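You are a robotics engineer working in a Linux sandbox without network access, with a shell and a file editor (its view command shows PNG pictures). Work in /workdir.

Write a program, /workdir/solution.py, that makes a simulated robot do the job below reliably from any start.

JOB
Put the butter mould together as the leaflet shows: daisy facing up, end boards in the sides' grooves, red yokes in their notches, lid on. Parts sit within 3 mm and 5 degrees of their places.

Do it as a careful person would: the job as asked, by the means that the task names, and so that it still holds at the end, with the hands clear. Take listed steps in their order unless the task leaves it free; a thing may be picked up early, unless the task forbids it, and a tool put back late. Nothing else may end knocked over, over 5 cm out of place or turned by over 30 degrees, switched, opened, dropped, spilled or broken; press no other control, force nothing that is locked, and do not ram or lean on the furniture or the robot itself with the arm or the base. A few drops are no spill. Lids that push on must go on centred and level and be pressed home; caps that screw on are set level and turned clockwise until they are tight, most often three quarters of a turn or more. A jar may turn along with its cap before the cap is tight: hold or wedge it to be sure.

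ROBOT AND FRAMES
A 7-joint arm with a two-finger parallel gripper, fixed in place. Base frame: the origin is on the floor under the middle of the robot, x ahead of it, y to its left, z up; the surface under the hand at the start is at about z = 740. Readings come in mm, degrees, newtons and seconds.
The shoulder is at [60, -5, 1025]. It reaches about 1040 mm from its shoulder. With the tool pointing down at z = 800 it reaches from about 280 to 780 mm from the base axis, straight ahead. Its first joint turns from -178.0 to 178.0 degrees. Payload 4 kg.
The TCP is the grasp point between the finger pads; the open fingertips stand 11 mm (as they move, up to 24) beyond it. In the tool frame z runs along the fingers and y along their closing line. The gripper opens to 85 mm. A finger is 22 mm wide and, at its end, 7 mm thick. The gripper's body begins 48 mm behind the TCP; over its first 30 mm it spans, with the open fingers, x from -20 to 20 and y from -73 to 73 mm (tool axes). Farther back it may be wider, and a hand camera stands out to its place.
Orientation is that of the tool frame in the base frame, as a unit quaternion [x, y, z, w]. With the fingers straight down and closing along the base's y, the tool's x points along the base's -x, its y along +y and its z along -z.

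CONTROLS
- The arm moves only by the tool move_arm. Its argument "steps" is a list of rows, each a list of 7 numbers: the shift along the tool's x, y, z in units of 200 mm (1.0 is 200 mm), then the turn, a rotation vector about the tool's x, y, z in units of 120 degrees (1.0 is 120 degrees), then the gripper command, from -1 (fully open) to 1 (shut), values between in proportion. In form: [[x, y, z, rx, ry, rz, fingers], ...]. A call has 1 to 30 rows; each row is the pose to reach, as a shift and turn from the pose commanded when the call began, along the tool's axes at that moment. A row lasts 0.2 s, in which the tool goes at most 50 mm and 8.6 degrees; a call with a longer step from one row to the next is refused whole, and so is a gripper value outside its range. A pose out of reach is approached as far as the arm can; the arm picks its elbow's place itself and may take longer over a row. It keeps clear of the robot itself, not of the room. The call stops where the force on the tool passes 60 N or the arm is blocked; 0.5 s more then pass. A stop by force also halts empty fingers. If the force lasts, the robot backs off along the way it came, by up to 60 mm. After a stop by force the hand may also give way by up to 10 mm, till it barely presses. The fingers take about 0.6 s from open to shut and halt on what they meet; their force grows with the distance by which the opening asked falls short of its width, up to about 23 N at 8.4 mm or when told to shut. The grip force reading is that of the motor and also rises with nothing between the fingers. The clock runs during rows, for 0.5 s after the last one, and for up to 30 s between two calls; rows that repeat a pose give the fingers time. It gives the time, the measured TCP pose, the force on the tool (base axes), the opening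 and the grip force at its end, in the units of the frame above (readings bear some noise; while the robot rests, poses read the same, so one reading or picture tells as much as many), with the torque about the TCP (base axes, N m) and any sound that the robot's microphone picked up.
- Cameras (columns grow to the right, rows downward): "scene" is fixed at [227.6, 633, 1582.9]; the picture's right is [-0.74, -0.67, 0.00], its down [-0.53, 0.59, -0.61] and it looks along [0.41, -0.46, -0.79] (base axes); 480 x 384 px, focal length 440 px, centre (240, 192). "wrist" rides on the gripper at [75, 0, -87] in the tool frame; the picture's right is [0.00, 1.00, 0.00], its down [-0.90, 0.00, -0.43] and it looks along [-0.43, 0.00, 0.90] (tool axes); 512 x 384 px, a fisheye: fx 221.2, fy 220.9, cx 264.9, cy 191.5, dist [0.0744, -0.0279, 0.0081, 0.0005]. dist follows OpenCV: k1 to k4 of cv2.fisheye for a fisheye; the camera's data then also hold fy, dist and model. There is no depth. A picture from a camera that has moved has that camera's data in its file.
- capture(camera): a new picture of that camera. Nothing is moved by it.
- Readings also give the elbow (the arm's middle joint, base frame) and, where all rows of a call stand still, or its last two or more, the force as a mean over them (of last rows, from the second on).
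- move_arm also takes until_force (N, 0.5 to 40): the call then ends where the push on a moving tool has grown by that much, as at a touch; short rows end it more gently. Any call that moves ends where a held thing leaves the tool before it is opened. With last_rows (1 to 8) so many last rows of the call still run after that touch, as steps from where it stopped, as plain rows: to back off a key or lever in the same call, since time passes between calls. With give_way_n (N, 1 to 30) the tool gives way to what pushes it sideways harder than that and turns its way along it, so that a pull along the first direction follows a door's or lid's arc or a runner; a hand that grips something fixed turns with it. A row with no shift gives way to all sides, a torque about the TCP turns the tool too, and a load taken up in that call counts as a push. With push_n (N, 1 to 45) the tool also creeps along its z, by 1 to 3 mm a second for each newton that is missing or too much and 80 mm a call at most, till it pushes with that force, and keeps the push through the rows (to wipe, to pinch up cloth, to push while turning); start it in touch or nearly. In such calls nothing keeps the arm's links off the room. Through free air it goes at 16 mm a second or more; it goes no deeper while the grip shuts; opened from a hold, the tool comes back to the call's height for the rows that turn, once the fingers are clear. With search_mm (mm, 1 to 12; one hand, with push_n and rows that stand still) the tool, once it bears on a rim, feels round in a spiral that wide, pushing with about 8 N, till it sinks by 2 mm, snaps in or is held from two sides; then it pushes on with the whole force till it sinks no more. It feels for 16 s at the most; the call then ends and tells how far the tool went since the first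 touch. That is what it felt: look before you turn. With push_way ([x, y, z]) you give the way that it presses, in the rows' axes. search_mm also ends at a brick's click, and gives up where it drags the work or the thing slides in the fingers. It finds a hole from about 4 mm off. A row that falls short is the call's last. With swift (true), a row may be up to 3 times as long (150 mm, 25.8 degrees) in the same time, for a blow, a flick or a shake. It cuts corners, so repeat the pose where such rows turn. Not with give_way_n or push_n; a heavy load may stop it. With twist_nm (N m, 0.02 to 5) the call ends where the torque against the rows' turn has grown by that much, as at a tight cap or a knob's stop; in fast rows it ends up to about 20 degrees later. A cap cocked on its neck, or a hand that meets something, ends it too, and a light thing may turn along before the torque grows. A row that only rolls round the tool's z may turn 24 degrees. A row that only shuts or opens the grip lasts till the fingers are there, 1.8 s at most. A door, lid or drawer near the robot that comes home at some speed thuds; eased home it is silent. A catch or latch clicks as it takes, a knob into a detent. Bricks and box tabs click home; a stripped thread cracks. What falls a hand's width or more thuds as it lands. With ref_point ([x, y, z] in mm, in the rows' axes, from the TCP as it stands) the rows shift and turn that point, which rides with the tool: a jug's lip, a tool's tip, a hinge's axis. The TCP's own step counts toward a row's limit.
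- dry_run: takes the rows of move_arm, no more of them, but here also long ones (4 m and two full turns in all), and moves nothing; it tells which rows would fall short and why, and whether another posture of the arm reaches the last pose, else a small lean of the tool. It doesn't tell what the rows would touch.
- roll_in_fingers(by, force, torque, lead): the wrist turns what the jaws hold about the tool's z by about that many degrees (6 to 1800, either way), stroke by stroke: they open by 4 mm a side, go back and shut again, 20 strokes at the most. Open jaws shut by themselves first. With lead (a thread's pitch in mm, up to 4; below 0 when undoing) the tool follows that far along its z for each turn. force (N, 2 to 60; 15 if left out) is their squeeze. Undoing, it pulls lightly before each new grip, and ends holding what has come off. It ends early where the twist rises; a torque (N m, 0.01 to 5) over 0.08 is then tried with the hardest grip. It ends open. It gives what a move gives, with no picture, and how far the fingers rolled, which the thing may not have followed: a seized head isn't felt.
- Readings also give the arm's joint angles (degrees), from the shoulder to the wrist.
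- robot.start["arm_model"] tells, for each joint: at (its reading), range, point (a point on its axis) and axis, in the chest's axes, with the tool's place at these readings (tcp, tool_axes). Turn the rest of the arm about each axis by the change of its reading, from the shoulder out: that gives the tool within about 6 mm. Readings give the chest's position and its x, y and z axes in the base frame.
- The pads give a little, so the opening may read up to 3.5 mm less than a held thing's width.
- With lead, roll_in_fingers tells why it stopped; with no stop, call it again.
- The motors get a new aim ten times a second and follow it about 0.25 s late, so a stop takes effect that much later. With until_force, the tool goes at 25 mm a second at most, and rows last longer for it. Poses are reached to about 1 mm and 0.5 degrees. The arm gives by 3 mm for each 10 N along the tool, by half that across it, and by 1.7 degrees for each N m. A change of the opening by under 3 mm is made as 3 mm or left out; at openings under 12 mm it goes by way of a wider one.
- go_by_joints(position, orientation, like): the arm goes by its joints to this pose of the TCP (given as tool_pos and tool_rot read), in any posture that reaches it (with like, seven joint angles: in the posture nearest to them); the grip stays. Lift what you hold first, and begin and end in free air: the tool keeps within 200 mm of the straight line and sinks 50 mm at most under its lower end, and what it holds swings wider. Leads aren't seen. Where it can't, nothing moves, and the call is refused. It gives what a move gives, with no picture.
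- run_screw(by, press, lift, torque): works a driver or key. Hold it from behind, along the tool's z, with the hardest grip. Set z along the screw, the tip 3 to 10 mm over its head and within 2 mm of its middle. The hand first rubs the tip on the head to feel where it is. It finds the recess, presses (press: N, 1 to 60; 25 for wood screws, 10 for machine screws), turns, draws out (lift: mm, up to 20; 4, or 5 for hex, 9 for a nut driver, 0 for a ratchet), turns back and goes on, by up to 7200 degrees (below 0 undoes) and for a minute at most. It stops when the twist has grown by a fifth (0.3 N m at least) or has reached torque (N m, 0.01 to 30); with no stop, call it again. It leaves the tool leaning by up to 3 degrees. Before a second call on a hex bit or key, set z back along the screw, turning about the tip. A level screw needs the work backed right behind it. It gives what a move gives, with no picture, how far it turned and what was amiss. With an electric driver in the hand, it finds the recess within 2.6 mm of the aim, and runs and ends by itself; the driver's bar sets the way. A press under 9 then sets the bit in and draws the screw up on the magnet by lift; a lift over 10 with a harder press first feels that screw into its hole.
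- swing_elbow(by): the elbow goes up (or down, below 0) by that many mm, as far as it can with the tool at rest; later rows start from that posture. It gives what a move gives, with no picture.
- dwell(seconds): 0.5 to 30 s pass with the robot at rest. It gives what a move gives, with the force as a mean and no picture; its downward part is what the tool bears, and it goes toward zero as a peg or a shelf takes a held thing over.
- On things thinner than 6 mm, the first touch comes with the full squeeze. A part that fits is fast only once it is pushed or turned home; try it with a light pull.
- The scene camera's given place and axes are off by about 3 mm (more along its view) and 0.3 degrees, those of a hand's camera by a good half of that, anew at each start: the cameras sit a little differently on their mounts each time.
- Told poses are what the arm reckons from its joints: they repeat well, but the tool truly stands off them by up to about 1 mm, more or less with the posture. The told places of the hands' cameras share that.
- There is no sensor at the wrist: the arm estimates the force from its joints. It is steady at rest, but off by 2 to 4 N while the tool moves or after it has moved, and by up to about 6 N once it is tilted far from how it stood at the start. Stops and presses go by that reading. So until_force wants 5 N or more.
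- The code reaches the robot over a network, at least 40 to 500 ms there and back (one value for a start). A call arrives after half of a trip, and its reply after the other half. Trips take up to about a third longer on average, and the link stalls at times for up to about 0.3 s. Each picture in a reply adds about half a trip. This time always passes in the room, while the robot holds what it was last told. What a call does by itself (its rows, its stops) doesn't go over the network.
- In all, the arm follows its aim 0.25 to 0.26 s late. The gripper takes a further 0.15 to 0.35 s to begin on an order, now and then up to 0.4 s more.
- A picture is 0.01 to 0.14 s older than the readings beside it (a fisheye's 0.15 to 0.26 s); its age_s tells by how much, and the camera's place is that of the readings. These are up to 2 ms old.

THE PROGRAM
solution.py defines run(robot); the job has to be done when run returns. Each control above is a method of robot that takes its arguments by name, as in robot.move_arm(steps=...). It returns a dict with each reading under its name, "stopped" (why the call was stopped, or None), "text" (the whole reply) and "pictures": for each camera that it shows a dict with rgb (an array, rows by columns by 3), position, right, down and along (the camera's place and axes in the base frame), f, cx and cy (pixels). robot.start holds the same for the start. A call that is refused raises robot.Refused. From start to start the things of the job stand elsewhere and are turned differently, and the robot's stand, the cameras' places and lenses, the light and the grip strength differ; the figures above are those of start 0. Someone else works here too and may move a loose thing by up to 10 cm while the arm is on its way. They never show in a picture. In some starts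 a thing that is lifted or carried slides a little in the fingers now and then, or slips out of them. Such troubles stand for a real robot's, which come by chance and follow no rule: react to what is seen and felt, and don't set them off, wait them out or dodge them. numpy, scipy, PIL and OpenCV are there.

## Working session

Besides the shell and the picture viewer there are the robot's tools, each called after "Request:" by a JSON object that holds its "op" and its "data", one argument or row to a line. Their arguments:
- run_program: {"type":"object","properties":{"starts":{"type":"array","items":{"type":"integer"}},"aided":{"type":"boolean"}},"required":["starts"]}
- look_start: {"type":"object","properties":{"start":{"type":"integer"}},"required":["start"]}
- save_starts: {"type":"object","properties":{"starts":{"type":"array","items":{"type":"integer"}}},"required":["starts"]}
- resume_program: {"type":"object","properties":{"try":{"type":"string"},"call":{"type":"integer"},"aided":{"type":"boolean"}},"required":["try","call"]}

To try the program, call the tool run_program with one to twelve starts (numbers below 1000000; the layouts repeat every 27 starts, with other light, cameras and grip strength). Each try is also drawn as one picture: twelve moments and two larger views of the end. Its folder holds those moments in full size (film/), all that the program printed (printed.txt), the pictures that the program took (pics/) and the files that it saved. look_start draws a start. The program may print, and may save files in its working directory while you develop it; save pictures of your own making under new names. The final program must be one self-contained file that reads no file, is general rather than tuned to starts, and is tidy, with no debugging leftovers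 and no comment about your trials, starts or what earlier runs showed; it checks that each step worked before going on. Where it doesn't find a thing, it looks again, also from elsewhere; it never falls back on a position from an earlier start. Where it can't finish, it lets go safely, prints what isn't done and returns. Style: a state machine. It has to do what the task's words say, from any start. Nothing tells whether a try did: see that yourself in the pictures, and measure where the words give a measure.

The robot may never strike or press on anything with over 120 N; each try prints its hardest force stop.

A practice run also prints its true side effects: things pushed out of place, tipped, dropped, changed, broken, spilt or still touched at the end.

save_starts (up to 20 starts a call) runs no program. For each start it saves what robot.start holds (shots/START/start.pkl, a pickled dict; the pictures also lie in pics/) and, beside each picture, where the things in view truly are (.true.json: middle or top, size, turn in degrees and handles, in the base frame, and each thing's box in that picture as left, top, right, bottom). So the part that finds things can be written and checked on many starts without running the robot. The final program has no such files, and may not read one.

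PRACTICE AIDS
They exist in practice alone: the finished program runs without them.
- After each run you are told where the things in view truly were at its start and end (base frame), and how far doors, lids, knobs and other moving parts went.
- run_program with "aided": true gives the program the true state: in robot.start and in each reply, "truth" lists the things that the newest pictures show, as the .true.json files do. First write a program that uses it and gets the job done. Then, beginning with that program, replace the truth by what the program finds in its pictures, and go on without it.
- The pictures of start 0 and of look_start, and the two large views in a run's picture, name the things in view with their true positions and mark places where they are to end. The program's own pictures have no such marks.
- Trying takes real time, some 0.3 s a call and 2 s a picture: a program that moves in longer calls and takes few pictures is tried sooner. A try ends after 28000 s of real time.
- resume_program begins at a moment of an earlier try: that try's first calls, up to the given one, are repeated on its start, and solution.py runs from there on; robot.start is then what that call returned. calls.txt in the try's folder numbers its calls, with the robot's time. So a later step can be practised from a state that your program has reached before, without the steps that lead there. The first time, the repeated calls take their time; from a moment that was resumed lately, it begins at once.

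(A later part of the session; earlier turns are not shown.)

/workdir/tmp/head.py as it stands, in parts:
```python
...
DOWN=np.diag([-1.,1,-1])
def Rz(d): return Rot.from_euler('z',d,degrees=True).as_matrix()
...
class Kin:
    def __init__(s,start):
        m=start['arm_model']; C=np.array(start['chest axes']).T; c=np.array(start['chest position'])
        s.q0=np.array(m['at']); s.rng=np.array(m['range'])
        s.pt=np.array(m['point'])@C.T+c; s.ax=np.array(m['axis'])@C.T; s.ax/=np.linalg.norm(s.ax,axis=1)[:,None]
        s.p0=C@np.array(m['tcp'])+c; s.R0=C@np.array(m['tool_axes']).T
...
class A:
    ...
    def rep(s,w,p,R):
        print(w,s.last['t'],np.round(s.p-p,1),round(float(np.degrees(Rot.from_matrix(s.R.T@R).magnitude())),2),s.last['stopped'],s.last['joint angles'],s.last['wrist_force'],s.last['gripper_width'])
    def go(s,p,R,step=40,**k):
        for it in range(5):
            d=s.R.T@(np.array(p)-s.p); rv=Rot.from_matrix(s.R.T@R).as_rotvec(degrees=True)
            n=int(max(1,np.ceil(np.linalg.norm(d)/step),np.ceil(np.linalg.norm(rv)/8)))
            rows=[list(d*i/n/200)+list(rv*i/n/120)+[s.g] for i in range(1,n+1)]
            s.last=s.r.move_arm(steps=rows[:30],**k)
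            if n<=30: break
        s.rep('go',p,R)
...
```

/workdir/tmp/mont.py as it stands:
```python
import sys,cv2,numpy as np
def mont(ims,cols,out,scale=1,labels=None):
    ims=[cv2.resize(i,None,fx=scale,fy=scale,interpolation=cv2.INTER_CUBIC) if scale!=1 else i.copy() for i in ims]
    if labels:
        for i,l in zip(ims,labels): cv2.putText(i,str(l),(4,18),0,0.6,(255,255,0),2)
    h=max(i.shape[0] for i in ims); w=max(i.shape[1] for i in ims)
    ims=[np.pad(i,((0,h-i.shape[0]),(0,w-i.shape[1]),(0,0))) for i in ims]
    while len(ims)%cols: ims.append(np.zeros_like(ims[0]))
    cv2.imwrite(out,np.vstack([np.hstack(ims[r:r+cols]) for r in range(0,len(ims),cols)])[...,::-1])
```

View /workdir/tmp/a.png

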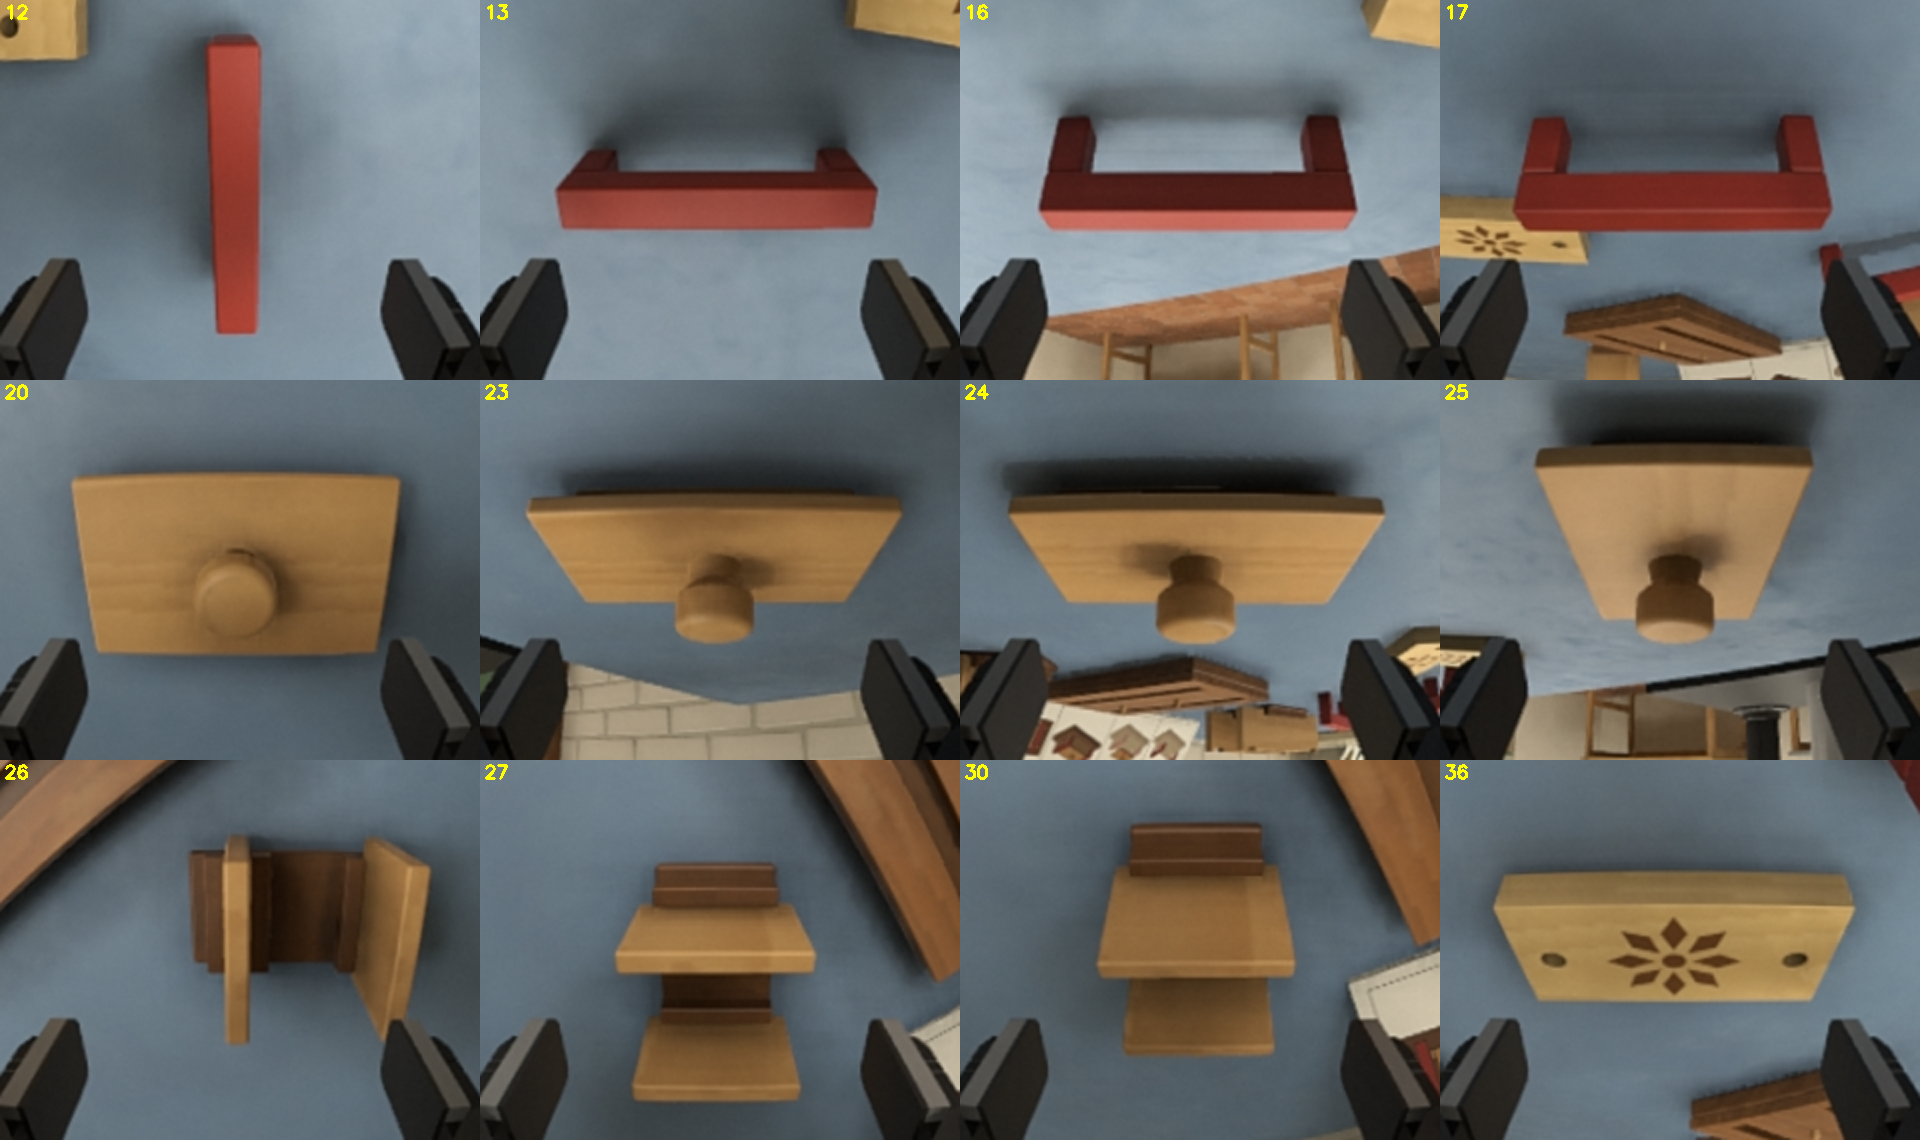

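View /workdir/tmp/b.png

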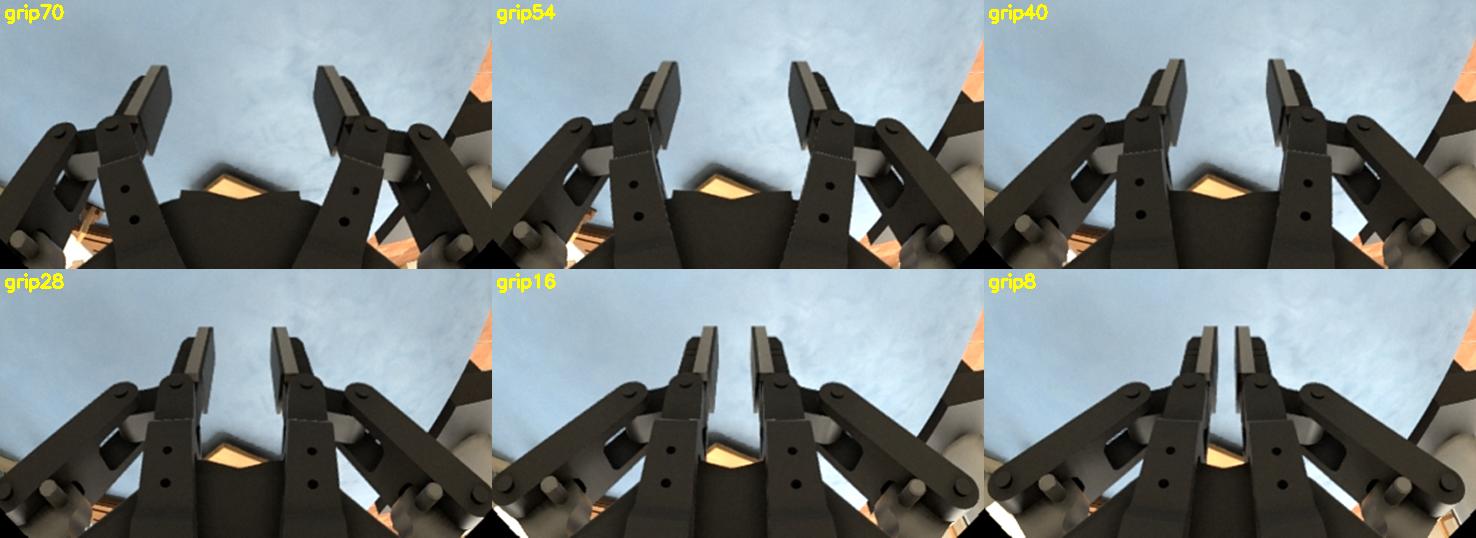

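```bash
cd /workdir/tmp; cat > vis.py <<'E'
import cv2, numpy as np
from scipy.spatial.transform import Rotation as Rot

def pose(p=(0,0,0), R=np.eye(3)):
    T=np.eye(4); T[:3,:3]=R; T[:3,3]=p; return T
def turn(axis,deg): return pose(R=Rot.from_euler(axis,deg,degrees=True).as_matrix())
def twist(d): return pose(d[:3],Rot.from_rotvec(d[3:]).as_matrix())
def log(T): return np.r_[T[:3,3],Rot.from_matrix(T[:3,:3]).as_rotvec()]
inv=np.linalg.inv
def apply(T,P): return P@T[:3,:3].T+T[:3,3]
def unit(v): return v/np.maximum(np.linalg.norm(v,axis=-1,keepdims=True),1e-9)

class Shape:
    def __init__(s,boxes,rings=(),bevel=0.8,step=3.0,like=None):
        s.boxes=np.array(boxes,float).reshape(-1,3,2); s.bevel=bevel
        cuts=[np.unique(s.boxes[:,a].round(6)) for a in range(3)]
        full=np.zeros([len(c)+1 for c in cuts],bool)
        for b in s.boxes:
            full[tuple(slice(np.searchsorted(cuts[a],b[a,0]-1e-4)+1,np.searchsorted(cuts[a],b[a,1]-1e-4)+1) for a in range(3))]=True
        P,D,A,B,C=[],[],[],[],[]; s.counts=[]
        eye=np.eye(3)
        for a in range(3):
            b,c=(a+1)%3,(a+2)%3
            grid=full.transpose(a,b,c)
            for j in range(len(cuts[b])):
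                for k in range(len(cuts[c])):
                    i=0
                    while i<len(cuts[a])-1:
                        quad=grid[i+1,j:j+2,k:k+2]; e=i+1
                        while e<len(cuts[a])-1 and (grid[e+1,j:j+2,k:k+2]==quad).all(): e+=1
                        if quad.sum() in (1,3):
                            convex=quad.sum()==1
                            sb,sc=(1-2*np.argwhere(quad==convex)[0])*(1 if convex else -1)
                            lo,hi=cuts[a][i]+1.8,cuts[a][e]-1.8
                            n=like.counts[len(s.counts)] if like else max(1,int(round((hi-lo)/step))+1)
                            s.counts.append(n)
                            for t in (np.linspace(lo,hi,n) if n>1 else [(lo+hi)/2]):
                                P.append(eye[a]*t+eye[b]*cuts[b][j]+eye[c]*cuts[c][k]); D.append(eye[a]); A.append(eye[b]*sb); B.append(eye[c]*sc); C.append(1 if convex else 0)
                        i=e
        for x,y,z,r,n in rings:
            for t in np.arange(n)*2*np.pi/n:
                o=np.array([np.cos(t),np.sin(t),0])
                P.append([x,y,z]+o*r); D.append([-o[1],o[0],0]); A.append(eye[2]); B.append(eye[2]); C.append(0)
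        s.P,s.D,s.A,s.B,s.convex=[np.array(v,float) for v in (P,D,A,B,C)]
    def edges(s,eye):
        ray=unit(eye-s.P); a=(ray*s.A).sum(1); b=(ray*s.B).sum(1)
        seen=np.where(s.convex>0,(a>0)|(b>0),(a>0.1)&(b>0.1))
        outline=(s.convex>0)&((a<0)|(b<0))
        n=np.where(outline[:,None],unit(np.abs(b)[:,None]*s.A+np.abs(a)[:,None]*s.B),unit(s.A+s.B))
        return s.P+(s.bevel*s.convex)[:,None]*(n-s.A-s.B),seen,outline
    def hides(s,eye,P):
        d=eye-P; d=np.where(np.abs(d)<1e-6,1e-6,d)
        t0=(s.boxes[None,:,:,0]+.05-P[:,None])/d[:,None]; t1=(s.boxes[None,:,:,1]-.05-P[:,None])/d[:,None]
        near=np.minimum(t0,t1).max(2); far=np.maximum(t0,t1).min(2)
        return ((far>np.maximum(near,0.002))&(near<1)).any(1)

class View:
    def __init__(s,pic):
        s.told=pose(pic['position'],Rot.from_matrix(np.array([pic['right'],pic['down'],pic['along']]).T).as_matrix())
        s.T=s.told.copy()
        s.f=np.array([pic['f'],pic.get('fy',pic['f'])]); s.c=np.array([pic['cx'],pic['cy']]); s.dist=pic.get('dist')
        s.rgb=pic['rgb']; s.img=cv2.GaussianBlur(s.rgb.astype(np.float32),(0,0),0.5)
        dark=(s.img.max(2)<62)&(s.img.max(2)-s.img.min(2)<14)
        s.ok=cv2.dilate(cv2.morphologyEx(dark.astype(np.uint8),cv2.MORPH_OPEN,np.ones((5,5))),np.ones((9,9)))==0
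    def project(s,P):
        Q=(P-s.T[:3,3])@s.T[:3,:3]
        if s.dist is None: return Q[:,:2]/np.maximum(Q[:,2:],1)*s.f+s.c
        r=np.maximum(np.hypot(Q[:,0],Q[:,1]),1e-9); t=np.minimum(np.arctan2(r,Q[:,2]),1.5); q=t*t; k=s.dist
        return Q[:,:2]*(t*(1+q*(k[0]+q*(k[1]+q*(k[2]+q*k[3]))))/r)[:,None]*s.f+s.c
    def usable(s,uv):
        u,v=np.round(uv).astype(int).T; h,w=s.ok.shape
        return (u>3)&(v>3)&(u<w-4)&(v<h-4)&s.ok[v.clip(0,h-1),u.clip(0,w-1)]
    def find(s,uv,n,reach):
        t=np.arange(-reach-1,reach+1.01,.5); tang=n[:,::-1]*[1,-1]
        prof=0
        for o in (-1,0,1):
            g=(uv[:,None]+t[None,:,None]*n[:,None]+o*tang[:,None]).astype(np.float32)
            prof=prof+cv2.remap(s.img,g[...,0],g[...,1],cv2.INTER_CUBIC,borderMode=cv2.BORDER_REPLICATE)/3
        d=prof[:,2:]-prof[:,:-2]; t=t[1:-1]
        m=np.sqrt(d.mean(2)**2+6*d.var(2))
        peak=(m[:,1:-1]>=m[:,:-2])&(m[:,1:-1]>m[:,2:])
        score=np.where(peak,m[:,1:-1]*np.exp(-.5*(t[1:-1]/(.7*reach))**2),0)
        i=score.argmax(1)+1; r=np.arange(len(i))
        a,b,c=m[r,i-1],m[r,i],m[r,i+1]
        return t[i]+.25*(c-a)/np.maximum(2*b-a-c,1e-6), np.where(score.max(1)>0,b,0)
E
cat > dims.py <<'E'
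import pickle,sys
from vis import *
from mont import mont
from scipy.optimize import least_squares
np.set_printoptions(precision=2,suppress=True,linewidth=170)
def sym(x,y,z): return [[sorted(sx*np.array(x)),y,z] for sx in (-1,1)]
def base(T=20,sl=96,y0=27.5,y1=41.5,dep=9,L=110,W=65,b=.8):
    return dict(boxes=[[[-L,L],[-W,W],[0,T-dep]],[[-L,L],[-y0,y0],[T-dep,T]],[[-L,L],[y1,W],[T-dep,T]],[[-L,L],[-W,-y1],[T-dep,T]]]+sym([sl,L],[-W,W],[T-dep,T]),bevel=b)
def side(g0=53,g1=63,gd=0,n0=69,n1=87,nd=8,L=95,t=6,H=60,b=.8):
    return dict(boxes=[[[-n0,n0],[-t,gd],[0,H]],[[-g0,g0],[-t,t],[0,H]]]+sym([g1,n0],[-t,t],[0,H])+sym([n0,n1],[-t,t],[0,H-nd])+sym([n1,L],[-t,t],[0,H]),bevel=b)
def yoke(inner=41,bar=26,L=54,t=8,H=42,b=.8): return dict(boxes=[[[-L,L],[-t,t],[bar,H]]]+sym([inner,L],[-t,t],[0,bar]),bevel=b)
def end(L=32,t=4,H=51,b=.8): return dict(boxes=[[[-L,L],[-t,t],[0,H]]],bevel=b)
def daisy(hx=40,hr=4,L=52.5,W=27,H=14,b=.8): return dict(boxes=[[[-L,L],[-W,W],[0,H]]],rings=[(-hx,0,H,hr,12),(hx,0,H,hr,12)],bevel=b)
def lid(z0=8,z1=16,L=64,W=40,b=.8): return dict(boxes=[[[-L,L],[-W,W],[z0,z1]]],bevel=b)
def stand(L=50,W=50,T=6,H=16,a=17,b_=23,c=37,d=43,b=.8):
    return dict(boxes=[[[-L,L],[-W,W],[0,T]]]+[[[-L,L],sorted(s*np.array(y)),[T,H]] for s in (1,-1) for y in ([a,b_],[c,d])],bevel=b)
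import inspect
def defaults(f): return {k:float(v.default) for k,v in inspect.signature(f).parameters.items()}
F=dict(base=base,side=side,yoke=yoke,end=end,daisy=daisy,lid=lid,wide=stand,narrow=stand)
par={k:defaults(f) for k,f in F.items()}
par['narrow'].update(L=25,W=47.5,a=16.5,b_=22.5,c=32.5,d=38.5)
objs=[['base',676,174,740,180],['daisy',409,216,740,-127],['side',657,442,746,-81],['side',716.3,451.6,746,-81],['end',710,46,746,-125],['end',755,14.4,746,-125],['yoke',557,411,740,85],['yoke',398,346,740,57],['lid',446,-46,740,143],['wide',687,447,740,-81],['narrow',733,30,740,-125]]
objs=[[o[0],pose(o[1:4])@turn('z',o[4])] for o in objs]
S=pickle.load(open('../runs/005_start0/shots.pkl','rb'))[:37]
V=[View(s[1]) for s in S]
HE=np.eye(4); J=[np.eye(4) for v in V]; intr=np.zeros(4); f0=V[0].f.copy(); c0=V[0].c.copy()
keys=[(k,n) for k in F for n in par[k]]; par0={k:dict(v) for k,v in par.items()}
fixed={'base':'LW','side':'LH','yoke':'LH','end':'H','daisy':'','lid':'LW','wide':'LW','narrow':'LW'}
NO=len(objs)*6; NV=len(V)*6; N=NO+6+NV+len(keys)+4
for it,reach in enumerate([5,5,4,3,3,2.5,2,2,2,2,2]):
    sh={k:Shape(**F[k](**par[k])) for k in F}
    dsh={(k,n):Shape(**F[k](**{**par[k],n:par[k][n]+.01}),like=sh[k]) for k,n in keys}
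    H=np.zeros((N,N)); g=np.zeros(N); allr=[]; draw=[]
    for vi,v in enumerate(V):
        v.T=v.told@J[vi]@HE; v.f=f0*(1+intr[:2]); v.c=c0+intr[2:]; dr=[]
        for oi,(k,T) in enumerate(objs):
            eye=apply(inv(T),v.T[:3,3])
            if np.linalg.norm(eye)>300: continue
            P,seen,outl=sh[k].edges(eye); W=apply(T,P); W0=apply(T,sh[k].P)
            for k2,T2 in objs: seen&=~sh[k2].hides(apply(inv(T2),v.T[:3,3]),apply(inv(T2),W0))
            uv=v.project(W); seen&=v.usable(uv)&(W0[:,2]>741)
            if seen.sum()<5: continue
            W=W[seen]; uv=uv[seen]
            Jp=np.stack([v.project(W+e*.1)-uv for e in np.eye(3)],2)*10
            t=np.einsum('nij,nj->ni',Jp,sh[k].D[seen]@T[:3,:3].T); n=unit(t)[:,::-1]*[1,-1]
            off,m=v.find(uv,n,reach); G=np.einsum('ni,nij->nj',n,Jp)
            w=np.clip((m-3)/15,0,1)/(1+(off/(reach*.25))**2)**2/.5**2*(np.linalg.norm(t,axis=1)>.3)
            A=np.zeros((len(W),N)); Go=G@T[:3,:3]
            A[:,oi*6:oi*6+6]=np.c_[Go,np.cross(P[seen],Go)]
            Gc=G@v.T[:3,:3]; c=-np.c_[Gc,np.cross(apply(inv(v.T),W),Gc)]
            A[:,NO:NO+6]=c; A[:,NO+6+vi*6:NO+12+vi*6]=c
            for ki,(kk,nn) in enumerate(keys):
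                if kk==k: A[:,NO+6+NV+ki]=((dsh[kk,nn].edges(eye)[0]-P)[seen]*100*Go).sum(1)
            A[:,-4:-2]=n*(uv-v.c); A[:,-2:]=n
            H+=A.T@(A*w[:,None]); g+=A.T@(w*off); allr.append(off[m>15]); dr.append((uv,n,off,m))
        draw.append(dr)
    sig=np.r_[np.tile([9,9,.3,.001,.001,.1],len(objs)),[2]*3,[.004]*3,np.tile([.5]*3+[.001]*3,len(V)),[.01 if (n in fixed[k] or it<1) else 1.5 for k,n in keys],[1e-5 if it<3 else 3e-3]*2,[1e-3 if it<3 else .5]*2]
    cur=np.r_[np.concatenate([[0,0,T[2,3]-(746 if k in('side','end') else 740),T[2,1],-T[2,0],0] for k,T in objs]),log(HE),np.concatenate([log(j) for j in J]),[par[k][n]-par0[k][n] for k,n in keys],intr]
    d=np.linalg.solve(H+np.diag(sig**-2.),g-cur/sig**2)
    for oi,o in enumerate(objs): o[1]=o[1]@twist(d[oi*6:oi*6+6])
    HE=HE@twist(d[NO:NO+6]); J=[j@twist(d[NO+6+i*6:NO+12+i*6]) for i,j in enumerate(J)]
    for ki,(k,n) in enumerate(keys): par[k][n]+=d[NO+6+NV+ki]
    intr+=d[-4:]
    print(it,np.median(np.abs(np.concatenate(allr))).round(3),log(HE)*[1,1,1,57.3,57.3,57.3],intr*[100,100,1,1])
for k in par: print(k,{n:round(float(x),2) for n,x in par[k].items()})
for k,T in objs: print(k,log(T)*[1,1,1,57.3,57.3,57.3])
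print('jit',np.std([log(j) for j in J],0)*[1,1,1,57.3,57.3,57.3])
ims=[]
for vi in map(int,sys.argv[1:]):
    im=cv2.resize(V[vi].rgb,None,fx=3,fy=3,interpolation=cv2.INTER_CUBIC)
    for uv,n,off,m in draw[vi]:
        for p,o,mm in zip(uv,off,m): cv2.circle(im,tuple(np.round((p*3+1)*8).astype(int)),8,(0,255,0) if abs(o)<.6 and mm>6 else (255,0,255),-1,cv2.LINE_AA,3)
    ims.append(im[150:850,300:1300])
if ims: mont(ims,2,'a.png')
E
time python3 dims.py 2 9 16 23
```

```text
0 2.213 [ 0.7   0.98 -0.1   0.15  0.15 -0.05] [ 0.  0. -0.  0.]
1 1.229 [ 1.26  0.88 -0.39 -0.03  0.24 -0.04] [ 0. -0. -0. -0.]
2 0.481 [ 1.73  0.78 -0.4  -0.13  0.21 -0.04] [ 0. -0. -0. -0.]
3 0.256 [ 2.03  0.83 -0.04 -0.02  0.12 -0.04] [-0.09 -0.15 -0.22 -0.47]
4 0.202 [ 2.26  0.92  0.03 -0.02  0.09 -0.04] [-0.07 -0.14 -0.21 -0.49]
5 0.169 [ 2.36  0.99  0.08 -0.04  0.06 -0.04] [-0.04 -0.11 -0.3  -0.39]
6 0.144 [ 2.4   1.01  0.16 -0.05  0.03 -0.03] [-0.01 -0.09 -0.39 -0.32]
7 0.132 [ 2.43  1.01  0.2  -0.06  0.02 -0.04] [ 0.   -0.08 -0.42 -0.28]
8 0.124 [ 2.44  1.    0.24 -0.07  0.01 -0.03] [ 0.   -0.08 -0.42 -0.25]
9 0.122 [ 2.45  0.99  0.27 -0.07  0.01 -0.03] [ 0.   -0.08 -0.43 -0.25]
10 0.121 [ 2.45  0.99  0.28 -0.07  0.01 -0.03] [ 0.01 -0.07 -0.43 -0.25]
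base {'T': 19.24, 'sl': 96.29, 'y0': 27.21, 'y1': 41.08, 'dep': 9.08, 'L': 110.01, 'W': 64.98, 'b': -0.38}
side {'g0': 53.49, 'g1': 62.83, 'gd': 0.99, 'n0': 69.31, 'n1': 86.88, 'nd': 6.14, 'L': 95.0, 't': 5.99, 'H': 60.0, 'b': 0.46}
yoke {'inner': 40.92, 'bar': 25.87, 'L': 54.0, 't': 7.92, 'H': 42.0, 'b': 1.73}
end {'L': 31.96, 't': 3.96, 'H': 51.0, 'b': 1.4}
daisy {'hx': 40.06, 'hr': 4.03, 'L': 52.63, 'W': 26.82, 'H': 13.51, 'b': 0.08}
lid {'z0': 11.6, 'z1': 18.66, 'L': 64.0, 'W': 40.0, 'b': 1.32}
wide {'L': 50.0, 'W': 50.0, 'T': 4.38, 'H': 14.73, 'a': 15.47, 'b_': 22.43, 'c': 36.53, 'd': 38.28, 'b': -0.03}
narrow {'L': 25.0, 'W': 47.5, 'T': 3.51, 'H': 14.4, 'a': 14.78, 'b_': 22.95, 'c': 32.17, 'd': 39.15, 'b': -0.18}
base [ 676.77  174.34  743.36   -0.05   -0.14 -179.8 ]
daisy [ 408.75  216.57  739.98    0.05   -0.13 -127.17]
side [656.92 442.59 745.56   0.05  -0.05 -80.49]
side [716.33 452.5  745.37   0.12  -0.05 -80.51]
end [ 710.72   45.21  745.27    0.     -0.06 -124.91]
end [ 756.06   13.64  745.04    0.02   -0.07 -124.81]
yoke [557.02 411.36 739.86  -0.    -0.05  85.18]
yoke [397.35 346.52 740.01  -0.04  -0.01  57.23]
lid [445.37 -45.76 740.25  -0.04   0.06 143.05]
wide [686.61 447.56 739.88  -0.01   0.01 -80.57]
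narrow [ 733.24   29.42  739.84    0.02   -0.01 -124.8 ]
jit [0.49 0.35 0.88 0.03 0.05 0.02]
real	0m10.809s
user	0m17.919s
sys	0m0.366s
```

View /workdir/tmp/a.png

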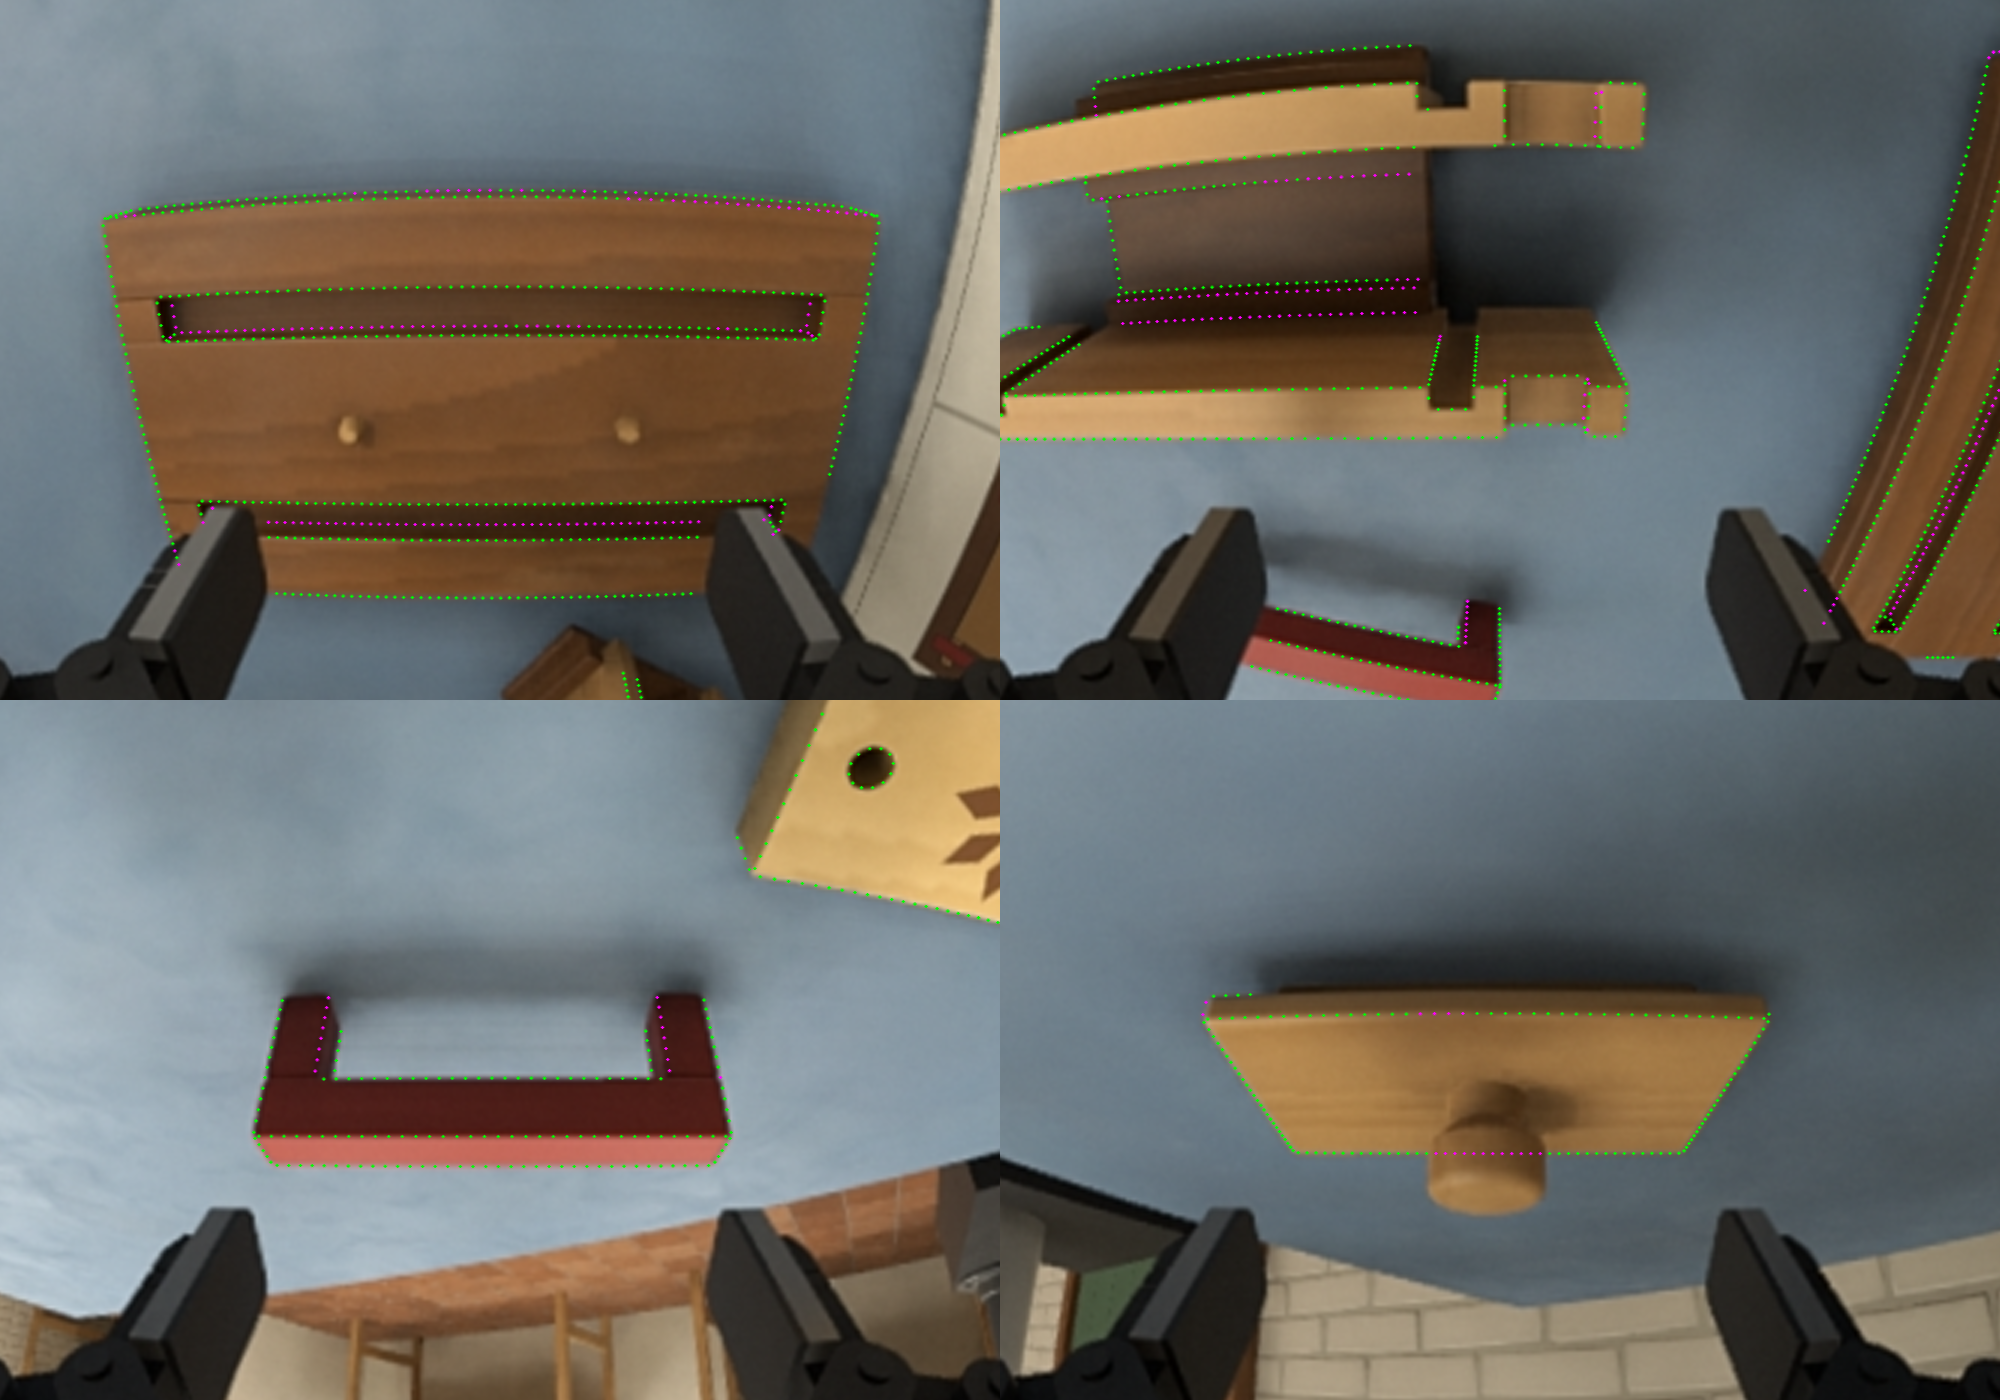

